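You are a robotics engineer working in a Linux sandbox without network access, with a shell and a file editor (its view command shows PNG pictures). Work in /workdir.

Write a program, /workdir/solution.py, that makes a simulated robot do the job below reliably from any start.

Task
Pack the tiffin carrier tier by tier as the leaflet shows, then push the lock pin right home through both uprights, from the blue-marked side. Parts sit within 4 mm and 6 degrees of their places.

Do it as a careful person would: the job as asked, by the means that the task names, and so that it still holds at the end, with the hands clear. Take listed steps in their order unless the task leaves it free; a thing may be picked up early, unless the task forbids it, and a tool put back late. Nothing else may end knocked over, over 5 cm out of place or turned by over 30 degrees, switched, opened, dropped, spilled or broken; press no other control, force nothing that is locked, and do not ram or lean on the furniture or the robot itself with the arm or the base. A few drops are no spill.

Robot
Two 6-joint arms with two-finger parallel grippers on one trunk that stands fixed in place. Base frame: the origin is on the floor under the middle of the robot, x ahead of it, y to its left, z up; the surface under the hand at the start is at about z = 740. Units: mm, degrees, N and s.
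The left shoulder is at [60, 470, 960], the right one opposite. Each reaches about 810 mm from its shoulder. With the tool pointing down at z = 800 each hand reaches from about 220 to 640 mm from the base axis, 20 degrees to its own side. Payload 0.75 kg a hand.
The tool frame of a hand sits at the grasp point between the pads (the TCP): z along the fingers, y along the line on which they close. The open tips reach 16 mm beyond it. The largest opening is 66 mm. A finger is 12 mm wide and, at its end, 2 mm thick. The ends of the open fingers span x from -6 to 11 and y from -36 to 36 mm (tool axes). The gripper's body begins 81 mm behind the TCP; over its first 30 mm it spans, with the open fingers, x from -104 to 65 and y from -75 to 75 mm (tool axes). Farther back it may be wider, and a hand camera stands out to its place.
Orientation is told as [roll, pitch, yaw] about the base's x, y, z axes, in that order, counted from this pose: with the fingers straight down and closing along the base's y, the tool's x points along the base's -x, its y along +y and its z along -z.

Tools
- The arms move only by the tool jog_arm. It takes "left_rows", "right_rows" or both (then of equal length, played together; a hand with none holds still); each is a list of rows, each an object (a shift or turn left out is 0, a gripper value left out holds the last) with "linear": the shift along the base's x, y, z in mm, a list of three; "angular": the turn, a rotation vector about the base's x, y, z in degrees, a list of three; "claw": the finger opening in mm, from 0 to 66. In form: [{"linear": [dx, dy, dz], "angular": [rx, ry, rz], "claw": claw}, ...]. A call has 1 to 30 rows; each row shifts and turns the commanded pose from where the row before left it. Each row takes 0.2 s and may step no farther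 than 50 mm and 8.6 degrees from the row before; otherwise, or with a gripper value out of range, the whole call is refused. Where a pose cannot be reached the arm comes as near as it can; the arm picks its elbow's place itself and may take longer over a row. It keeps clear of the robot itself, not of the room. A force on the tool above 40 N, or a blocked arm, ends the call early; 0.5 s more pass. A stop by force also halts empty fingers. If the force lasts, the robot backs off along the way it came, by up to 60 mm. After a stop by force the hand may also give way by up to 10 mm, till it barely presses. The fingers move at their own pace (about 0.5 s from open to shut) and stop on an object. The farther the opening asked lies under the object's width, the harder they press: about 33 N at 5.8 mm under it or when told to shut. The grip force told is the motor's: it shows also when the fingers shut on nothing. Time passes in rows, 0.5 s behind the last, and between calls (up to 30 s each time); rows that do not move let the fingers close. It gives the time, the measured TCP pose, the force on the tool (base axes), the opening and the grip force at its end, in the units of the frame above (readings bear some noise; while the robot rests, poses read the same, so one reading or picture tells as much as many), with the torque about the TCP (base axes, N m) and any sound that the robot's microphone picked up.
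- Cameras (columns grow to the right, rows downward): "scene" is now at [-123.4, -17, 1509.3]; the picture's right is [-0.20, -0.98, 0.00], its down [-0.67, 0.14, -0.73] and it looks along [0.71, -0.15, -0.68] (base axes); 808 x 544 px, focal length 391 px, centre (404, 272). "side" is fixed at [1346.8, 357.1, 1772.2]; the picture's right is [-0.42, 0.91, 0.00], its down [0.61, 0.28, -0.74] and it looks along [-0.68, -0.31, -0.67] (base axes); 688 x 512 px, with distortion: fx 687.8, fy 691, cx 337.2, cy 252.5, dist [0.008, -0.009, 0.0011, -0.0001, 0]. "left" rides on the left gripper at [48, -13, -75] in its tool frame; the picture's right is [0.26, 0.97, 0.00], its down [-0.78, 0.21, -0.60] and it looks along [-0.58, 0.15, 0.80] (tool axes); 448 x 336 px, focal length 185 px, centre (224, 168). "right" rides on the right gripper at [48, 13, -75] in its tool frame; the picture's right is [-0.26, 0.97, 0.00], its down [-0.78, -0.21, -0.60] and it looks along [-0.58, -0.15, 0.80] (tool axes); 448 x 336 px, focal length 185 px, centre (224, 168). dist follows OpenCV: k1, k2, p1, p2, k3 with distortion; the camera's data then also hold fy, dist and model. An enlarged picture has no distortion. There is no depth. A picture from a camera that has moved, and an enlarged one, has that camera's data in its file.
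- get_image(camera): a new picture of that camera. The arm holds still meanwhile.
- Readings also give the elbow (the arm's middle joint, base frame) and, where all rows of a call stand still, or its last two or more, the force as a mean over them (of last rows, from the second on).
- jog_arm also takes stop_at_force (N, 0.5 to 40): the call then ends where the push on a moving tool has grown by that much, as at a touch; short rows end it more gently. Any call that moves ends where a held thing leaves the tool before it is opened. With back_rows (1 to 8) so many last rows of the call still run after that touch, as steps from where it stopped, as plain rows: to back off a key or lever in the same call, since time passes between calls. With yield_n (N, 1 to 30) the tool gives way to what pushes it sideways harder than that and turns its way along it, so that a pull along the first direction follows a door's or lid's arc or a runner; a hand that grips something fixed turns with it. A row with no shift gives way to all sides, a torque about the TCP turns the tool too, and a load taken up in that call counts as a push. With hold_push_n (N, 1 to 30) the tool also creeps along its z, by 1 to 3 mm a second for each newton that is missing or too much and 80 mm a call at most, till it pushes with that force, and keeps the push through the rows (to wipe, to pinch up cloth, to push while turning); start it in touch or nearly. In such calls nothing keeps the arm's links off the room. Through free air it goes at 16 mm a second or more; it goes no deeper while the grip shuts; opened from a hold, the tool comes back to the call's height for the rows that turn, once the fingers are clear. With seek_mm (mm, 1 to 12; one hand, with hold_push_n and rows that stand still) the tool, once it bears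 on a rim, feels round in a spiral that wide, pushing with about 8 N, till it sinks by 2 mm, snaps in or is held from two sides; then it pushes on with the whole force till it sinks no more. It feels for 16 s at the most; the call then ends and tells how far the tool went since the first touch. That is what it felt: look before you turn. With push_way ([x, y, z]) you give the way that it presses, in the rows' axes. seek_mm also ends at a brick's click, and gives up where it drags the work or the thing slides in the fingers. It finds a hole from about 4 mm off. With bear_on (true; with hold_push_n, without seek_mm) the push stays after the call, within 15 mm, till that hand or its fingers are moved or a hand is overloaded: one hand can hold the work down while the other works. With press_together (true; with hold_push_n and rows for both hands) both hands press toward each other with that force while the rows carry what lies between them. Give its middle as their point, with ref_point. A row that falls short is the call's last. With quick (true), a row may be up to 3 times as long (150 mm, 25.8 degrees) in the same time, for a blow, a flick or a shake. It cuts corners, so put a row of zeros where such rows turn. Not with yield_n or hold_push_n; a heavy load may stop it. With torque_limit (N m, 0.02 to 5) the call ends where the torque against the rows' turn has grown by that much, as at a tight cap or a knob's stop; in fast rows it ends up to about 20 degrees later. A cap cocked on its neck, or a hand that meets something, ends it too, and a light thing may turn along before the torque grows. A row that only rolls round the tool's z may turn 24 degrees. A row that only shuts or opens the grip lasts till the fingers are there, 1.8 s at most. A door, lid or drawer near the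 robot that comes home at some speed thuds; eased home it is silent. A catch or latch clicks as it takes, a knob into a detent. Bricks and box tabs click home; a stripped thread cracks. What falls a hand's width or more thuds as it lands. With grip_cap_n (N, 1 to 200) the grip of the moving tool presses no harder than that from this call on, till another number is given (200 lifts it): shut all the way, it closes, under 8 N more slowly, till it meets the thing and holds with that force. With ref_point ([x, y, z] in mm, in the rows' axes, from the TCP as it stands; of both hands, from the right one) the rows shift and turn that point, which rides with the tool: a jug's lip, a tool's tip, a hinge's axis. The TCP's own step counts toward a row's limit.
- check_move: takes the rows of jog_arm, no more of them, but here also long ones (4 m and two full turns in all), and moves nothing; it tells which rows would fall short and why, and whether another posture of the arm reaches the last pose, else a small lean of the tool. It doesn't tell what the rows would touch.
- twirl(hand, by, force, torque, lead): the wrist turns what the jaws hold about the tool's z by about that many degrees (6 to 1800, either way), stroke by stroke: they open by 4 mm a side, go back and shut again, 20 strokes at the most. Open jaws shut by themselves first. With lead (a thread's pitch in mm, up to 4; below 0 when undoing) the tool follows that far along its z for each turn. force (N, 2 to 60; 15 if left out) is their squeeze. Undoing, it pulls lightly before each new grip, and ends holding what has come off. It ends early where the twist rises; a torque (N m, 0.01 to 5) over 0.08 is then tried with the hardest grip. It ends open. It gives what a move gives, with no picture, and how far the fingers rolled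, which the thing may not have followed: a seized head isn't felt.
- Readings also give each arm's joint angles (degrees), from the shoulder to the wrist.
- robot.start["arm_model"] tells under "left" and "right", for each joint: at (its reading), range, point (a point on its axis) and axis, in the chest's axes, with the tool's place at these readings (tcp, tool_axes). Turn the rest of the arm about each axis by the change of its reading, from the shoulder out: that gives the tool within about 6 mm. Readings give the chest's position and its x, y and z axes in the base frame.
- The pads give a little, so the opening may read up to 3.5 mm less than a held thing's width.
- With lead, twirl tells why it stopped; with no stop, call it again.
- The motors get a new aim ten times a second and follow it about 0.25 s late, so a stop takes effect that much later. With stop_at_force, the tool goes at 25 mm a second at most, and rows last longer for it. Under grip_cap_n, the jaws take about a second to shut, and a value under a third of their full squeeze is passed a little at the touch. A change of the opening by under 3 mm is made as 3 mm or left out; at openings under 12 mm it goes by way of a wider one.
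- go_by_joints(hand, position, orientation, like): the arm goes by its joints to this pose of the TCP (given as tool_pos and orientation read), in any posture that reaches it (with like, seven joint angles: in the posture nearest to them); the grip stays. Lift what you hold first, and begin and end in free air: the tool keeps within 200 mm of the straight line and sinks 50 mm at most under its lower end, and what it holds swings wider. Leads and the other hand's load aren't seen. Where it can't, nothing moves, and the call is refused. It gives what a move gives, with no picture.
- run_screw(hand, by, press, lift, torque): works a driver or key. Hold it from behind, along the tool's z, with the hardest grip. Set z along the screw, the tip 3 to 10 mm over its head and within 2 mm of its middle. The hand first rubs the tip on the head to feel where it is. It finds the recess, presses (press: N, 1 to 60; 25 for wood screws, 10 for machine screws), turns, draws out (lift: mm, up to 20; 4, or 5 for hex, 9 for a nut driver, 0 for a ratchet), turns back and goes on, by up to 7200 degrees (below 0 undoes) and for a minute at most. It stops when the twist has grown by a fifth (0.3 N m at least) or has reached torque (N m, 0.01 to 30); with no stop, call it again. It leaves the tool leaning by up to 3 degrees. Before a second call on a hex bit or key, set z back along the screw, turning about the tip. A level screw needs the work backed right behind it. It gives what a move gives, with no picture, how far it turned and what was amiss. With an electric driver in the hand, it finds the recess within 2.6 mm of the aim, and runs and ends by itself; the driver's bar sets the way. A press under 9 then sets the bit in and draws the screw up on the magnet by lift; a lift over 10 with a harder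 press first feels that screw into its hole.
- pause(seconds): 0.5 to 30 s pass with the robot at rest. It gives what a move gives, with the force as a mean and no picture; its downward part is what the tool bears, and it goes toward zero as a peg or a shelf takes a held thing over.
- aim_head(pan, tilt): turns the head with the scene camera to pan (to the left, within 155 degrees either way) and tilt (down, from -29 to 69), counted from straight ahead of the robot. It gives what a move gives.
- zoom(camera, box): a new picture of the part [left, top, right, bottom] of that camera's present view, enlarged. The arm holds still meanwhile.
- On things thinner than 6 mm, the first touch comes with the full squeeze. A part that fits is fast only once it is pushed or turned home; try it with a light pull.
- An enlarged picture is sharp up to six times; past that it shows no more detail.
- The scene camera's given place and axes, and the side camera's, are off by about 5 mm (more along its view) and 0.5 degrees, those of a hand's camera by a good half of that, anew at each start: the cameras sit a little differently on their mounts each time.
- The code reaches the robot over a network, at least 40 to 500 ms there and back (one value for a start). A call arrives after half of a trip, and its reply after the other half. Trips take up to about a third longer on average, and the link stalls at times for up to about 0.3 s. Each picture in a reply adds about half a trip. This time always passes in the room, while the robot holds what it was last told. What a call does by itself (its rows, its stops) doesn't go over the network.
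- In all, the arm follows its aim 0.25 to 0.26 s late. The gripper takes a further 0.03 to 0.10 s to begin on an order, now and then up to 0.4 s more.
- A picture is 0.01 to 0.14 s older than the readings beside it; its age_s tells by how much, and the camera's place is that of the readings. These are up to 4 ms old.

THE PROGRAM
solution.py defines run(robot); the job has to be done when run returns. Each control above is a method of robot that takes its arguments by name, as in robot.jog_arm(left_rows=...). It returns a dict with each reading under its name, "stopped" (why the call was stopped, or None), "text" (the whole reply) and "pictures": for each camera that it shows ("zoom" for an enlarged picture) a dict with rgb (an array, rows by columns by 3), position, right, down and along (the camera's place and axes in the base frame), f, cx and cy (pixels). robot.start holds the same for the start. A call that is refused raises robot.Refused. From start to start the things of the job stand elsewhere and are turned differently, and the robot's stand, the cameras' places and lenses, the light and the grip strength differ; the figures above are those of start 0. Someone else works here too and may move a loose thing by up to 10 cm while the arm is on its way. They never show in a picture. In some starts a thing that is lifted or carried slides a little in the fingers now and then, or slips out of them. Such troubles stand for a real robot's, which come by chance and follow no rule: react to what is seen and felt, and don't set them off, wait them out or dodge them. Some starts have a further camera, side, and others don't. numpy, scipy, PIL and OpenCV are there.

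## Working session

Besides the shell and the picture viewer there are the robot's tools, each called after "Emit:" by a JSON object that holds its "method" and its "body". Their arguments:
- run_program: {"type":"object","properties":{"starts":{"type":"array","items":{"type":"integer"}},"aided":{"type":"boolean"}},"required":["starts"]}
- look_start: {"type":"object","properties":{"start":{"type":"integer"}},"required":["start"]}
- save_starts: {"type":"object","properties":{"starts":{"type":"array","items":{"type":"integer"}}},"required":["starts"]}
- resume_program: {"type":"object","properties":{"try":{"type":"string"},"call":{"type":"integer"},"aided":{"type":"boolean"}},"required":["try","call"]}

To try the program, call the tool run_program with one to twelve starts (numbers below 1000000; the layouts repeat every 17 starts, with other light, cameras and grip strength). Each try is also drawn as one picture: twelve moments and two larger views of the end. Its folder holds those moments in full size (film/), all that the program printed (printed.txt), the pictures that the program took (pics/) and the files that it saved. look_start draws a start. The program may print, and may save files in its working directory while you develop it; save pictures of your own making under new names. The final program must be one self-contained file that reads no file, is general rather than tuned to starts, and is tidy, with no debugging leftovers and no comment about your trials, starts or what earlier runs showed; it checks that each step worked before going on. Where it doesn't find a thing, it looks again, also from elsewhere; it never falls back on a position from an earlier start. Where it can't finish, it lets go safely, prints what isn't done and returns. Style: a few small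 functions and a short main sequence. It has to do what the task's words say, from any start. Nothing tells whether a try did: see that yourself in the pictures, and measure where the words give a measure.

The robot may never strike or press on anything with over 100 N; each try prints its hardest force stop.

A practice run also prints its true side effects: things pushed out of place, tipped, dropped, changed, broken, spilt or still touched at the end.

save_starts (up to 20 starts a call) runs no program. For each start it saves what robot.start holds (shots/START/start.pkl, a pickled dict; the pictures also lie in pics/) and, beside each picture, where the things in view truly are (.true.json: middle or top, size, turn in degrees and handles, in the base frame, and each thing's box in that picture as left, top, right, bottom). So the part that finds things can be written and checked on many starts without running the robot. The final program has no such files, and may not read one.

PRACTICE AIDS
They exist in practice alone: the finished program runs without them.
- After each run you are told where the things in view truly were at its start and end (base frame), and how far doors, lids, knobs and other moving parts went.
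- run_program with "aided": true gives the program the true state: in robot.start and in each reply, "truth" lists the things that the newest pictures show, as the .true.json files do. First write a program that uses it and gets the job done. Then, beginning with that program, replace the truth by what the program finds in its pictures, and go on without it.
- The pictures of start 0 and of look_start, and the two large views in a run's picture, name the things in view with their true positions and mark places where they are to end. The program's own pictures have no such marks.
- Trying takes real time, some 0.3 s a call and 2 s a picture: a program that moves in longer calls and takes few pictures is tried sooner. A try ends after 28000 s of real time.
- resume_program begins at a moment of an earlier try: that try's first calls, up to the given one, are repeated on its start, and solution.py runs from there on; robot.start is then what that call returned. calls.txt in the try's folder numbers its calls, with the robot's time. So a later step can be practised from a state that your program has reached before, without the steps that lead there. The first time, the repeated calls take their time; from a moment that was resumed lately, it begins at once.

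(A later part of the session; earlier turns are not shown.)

```bash
cd /workdir && ls -la . dev runs && cat dev/base.py
```

```text
.:
total 44
drwxr-xr-x  7 agent agent 4096 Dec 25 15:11 .
drwxr-xr-x 22 root  root  4096 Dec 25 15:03 ..
drwxr-xr-x  2 agent agent 4096 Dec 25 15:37 dev
-rw-r--r--  1 agent agent  517 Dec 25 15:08 mont.py
drwxr-xr-x  2 agent agent 4096 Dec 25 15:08 pics
drwxr-xr-x 13 agent agent 4096 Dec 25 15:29 runs
drwxr-xr-x 19 agent agent 4096 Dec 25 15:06 shots
-rw-r--r--  1 agent agent 6146 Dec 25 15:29 solution.py
drwxr-xr-x  3 agent agent 4096 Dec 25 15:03 start0
-rw-r--r--  1 agent agent  596 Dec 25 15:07 tab.py

dev:
total 72
drwxr-xr-x 2 agent agent  4096 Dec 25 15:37 .
drwxr-xr-x 7 agent agent  4096 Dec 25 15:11 ..
-rw-r--r-- 1 agent agent   451 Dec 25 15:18 an1.py
-rw-r--r-- 1 agent agent   579 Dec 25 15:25 an2.py
-rw-r--r-- 1 agent agent  1474 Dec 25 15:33 an3.py
-rw-r--r-- 1 agent agent  1452 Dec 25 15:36 an4.py
-rw-r--r-- 1 agent agent  1692 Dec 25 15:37 an5.py
-rw-r--r-- 1 agent agent  3115 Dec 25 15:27 ba.py
-rw-r--r-- 1 agent agent  2373 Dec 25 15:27 ba2.py
-rw-r--r-- 1 agent agent  5180 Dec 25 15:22 base.py
-rw-r--r-- 1 agent agent  1265 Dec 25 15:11 e1.py
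-rw-r--r-- 1 agent agent   975 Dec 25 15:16 e2.py
-rw-r--r-- 1 agent agent  1245 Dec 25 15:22 e3.py
-rw-r--r-- 1 agent agent   966 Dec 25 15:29 e4.py
-rw-r--r-- 1 agent agent 11650 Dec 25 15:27 vis.py

runs:
total 52
drwxr-xr-x 13 agent agent 4096 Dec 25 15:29 .
drwxr-xr-x  7 agent agent 4096 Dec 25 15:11 ..
drwxr-xr-x  3 agent agent 4096 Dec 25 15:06 002_start1
drwxr-xr-x  4 agent agent 4096 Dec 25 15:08 003_start0
drwxr-xr-x  4 agent agent 4096 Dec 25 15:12 004_start0
drwxr-xr-x  4 agent agent 4096 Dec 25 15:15 005_start0
drwxr-xr-x  4 agent agent 4096 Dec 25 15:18 006_start0
drwxr-xr-x  4 agent agent 4096 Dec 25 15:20 007_start0
drwxr-xr-x  4 agent agent 4096 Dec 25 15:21 008_start0
drwxr-xr-x  4 agent agent 4096 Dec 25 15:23 009_start0
drwxr-xr-x  4 agent agent 4096 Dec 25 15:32 010_start0
drwxr-xr-x  4 agent agent 4096 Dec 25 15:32 010_start11
drwxr-xr-x  4 agent agent 4096 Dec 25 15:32 010_start14
import numpy as np, pickle, time
from scipy.spatial.transform import Rotation as Rot
DOWN=np.diag([-1.,1,-1])
LOG=[]
def rv(v): return Rot.from_rotvec(np.asarray(v,float),degrees=True).as_matrix()
def lg(R): return Rot.from_matrix(R).as_rotvec(degrees=True)
def ori(rpy): return Rot.from_euler('xyz',rpy,degrees=True).as_matrix()@DOWN
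def proj(p,X):
    d=np.array(X,float)-p['position']
    z=d@p['along']
    return np.stack([p['cx']+p['f']*(d@p['right'])/z,p['cy']+p['f']*(d@p['down'])/z],-1)
class Rb:
    def __init__(s,robot):
        s.robot=robot; s.last=robot.start; s.scene=robot.start['pictures'].get('scene')
        s.cmd={h:s.pose(h) for h in('left','right')}
        s.n=0
    def call(s,name,tag='',**k):
        r=getattr(s.robot,name)(**k); s.n+=1
        if 'left_tool_pos' in r: s.last=r
        if 'scene' in r['pictures']: s.scene=r['pictures']['scene']
        d={a:b for a,b in r.items() if a!='pictures'}
        d['pictures']={c:dict(p) for c,p in r['pictures'].items()}
        d.update(call=name,args=k,tag=tag,cmd={h:(p.copy(),R.copy()) for h,(p,R) in s.cmd.items()},last={a:b for a,b in s.last.items() if a not in('pictures','text')})
        LOG.append(d)
        ex=[l for l in r['text'].split('\n') if not l.startswith(('left_','right_','chest','head','t:','left j','right j','taken')) and 'times;' not in l]
        if ex: print('   TEXT',ex)
        return r
    def pose(s,h): return np.array(s.last[h+'_tool_pos']),ori(s.last[h+'_orientation'])
    def move(s,h,p=None,R=None,claw=None,step=40,still=0,tag='',**k):
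        p0,R0=s.cmd[h]
        p=p0 if p is None else np.array(p,float); R=R0 if R is None else R
        d=p-p0; a=lg(R@R0.T)
        n=int(max(1,np.ceil(np.linalg.norm(d)/step),np.ceil(np.linalg.norm(a)/8)))
        row={'linear':list(map(float,d/n)),'angular':list(map(float,a/n))}
        if claw is not None: row['claw']=claw
        rows=[row]*n+[{}]*still
        s.cmd[h]=(p,R)
        for i in range(0,len(rows),30):
            r=s.call('jog_arm',tag=tag,**{h+'_rows':rows[i:i+30]},**k)
        q,Q=s.pose(h)
        print(s.n,tag,h,'cmd',p.round(1),'err',(q-p).round(1),lg(Q@R.T).round(1),'F',r[h+'_force'],'w',r[h+'_grip_width'],r['stopped'])
        return r
    def zoom_at(s,X,w,tag=''):
        c=proj(s.scene,X); h=w*544/808
        return s.call('zoom',tag=tag,camera='scene',box=[float(b) for b in [c[0]-w,c[1]-h,c[0]+w,c[1]+h]])['pictures']['zoom']
    def save(s): pickle.dump((dict(s.robot.start),LOG),open('log.pkl','wb'))
def things(r,name): return [t for t in r['truth'] if t['name']==name]
SIDE={'left':-1,'right':1}
def rx(a): return rv([a,0,0])
def ry(a): return rv([0,a,0])
def rz(a): return rv([0,0,a])
T0=np.array([[0,0,1],[0,1,0],[-1,0,0.]])
def jq(h,r):
    q=np.array(r[h+'_joint angles'])[[0,1,3,4,5,6]]; s=SIDE[h]
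    return q*[s,1,1,s,1,s]
def fk(h,q):
    p=np.array([60,-470*SIDE[h],960.]); R=rz(q[0])@ry(q[1])
    p=p+R@[59.55,0,300]; R=R@ry(q[2]-90); p=p+R@[300,0,0]
    R=R@rx(q[3])@ry(q[4])@rx(q[5])
    return p+R@[199.7,0,0],R@T0
def ik(h,p,R):
    w=p-199.7*R[:,2]-[60,-470*SIDE[h],960.]
    a1=np.degrees(np.arctan2(w[1],w[0])); r=np.hypot(w[0],w[1]); d=np.linalg.norm(w)
    L1=305.853
    c=(d*d-L1*L1-300*300)/(2*L1*300)
    if abs(c)>1: return None
    el=np.arccos(c)
    up=np.arctan2(w[2],r)+np.arctan2(300*np.sin(el),L1+300*np.cos(el))
    q2=78.773-np.degrees(up); q4=np.degrees(el)+11.227
    M=(rz(a1)@ry(q2+q4-90)).T@R@T0.T
    a=Rot.from_matrix(M).as_euler('XYX',degrees=True)
    return np.array([a1,q2,q4,*a])
def radial(h,p,tilt=0,roll=0,side=0):
    az=np.degrees(np.arctan2(p[1]+470*SIDE[h],p[0]-60))
    return rz(az)@rx(side)@ry(-tilt)@DOWN@rz(roll)
def goq(b,h,p,R,claw=None,tag='',q=None,quiet=False,**k):
    p0,R0=b.cmd[h]
    q0=ik(h,p0,R0); q1=ik(h,np.array(p,float),R) if q is None else q
    assert q1 is not None and abs(q1[5])<176 and abs(q1[3])<176 and q1[4]<126,(q1,p)
    n=1
    while True:
        P=[fk(h,q0+(q1-q0)*i/n) for i in range(n+1)]
        rows=[{'linear':(c[0]-a[0]).tolist(),'angular':lg(c[1]@a[1].T).tolist()} for a,c in zip(P,P[1:])]
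        if all(np.linalg.norm(r['linear'])<45 and np.linalg.norm(r['angular'])<8.2 for r in rows): break
        n+=1
    if claw is not None: rows[0]['claw']=claw
    b.cmd[h]=P[-1]
    for i in range(0,len(rows),30):
        r=b.call('jog_arm',tag=tag,**{h+'_rows':rows[i:i+30]},**k)
    pp,Q=b.pose(h)
    if not quiet: print(b.n,tag,h,'cmd',P[-1][0].round(1),'err',(pp-P[-1][0]).round(1),lg(Q@P[-1][1].T).round(1),'F',r[h+'_force'],'w',r[h+'_grip_width'],r['stopped'])
    return r
def look(b,h,X,dist,tilt,roll=0,yaw=0,size=None,tag='',full=True):
    X=np.array(X,float)
    R=rz(yaw)@radial(h,X,tilt,roll)
    p=X-R@[15,0,dist]
    goq(b,h,p,R,tag=tag)
    pic=b.call('get_image',camera=h,tag=tag)['pictures'][h]
    if size:
        c=proj(pic,X); w=size*185/np.linalg.norm(X-pic['position']); 
        box=[max(0,c[0]-w),max(0,c[1]-w*.75),min(448,c[0]+w),min(336,c[1]+w*.75)]
        b.call('zoom',camera=h,box=[float(v) for v in box],tag=tag)
def run(robot):
    b=Rb(robot)
    try: main(b,robot.start)
    except Exception:
        import traceback; traceback.print_exc()
    b.save()
```

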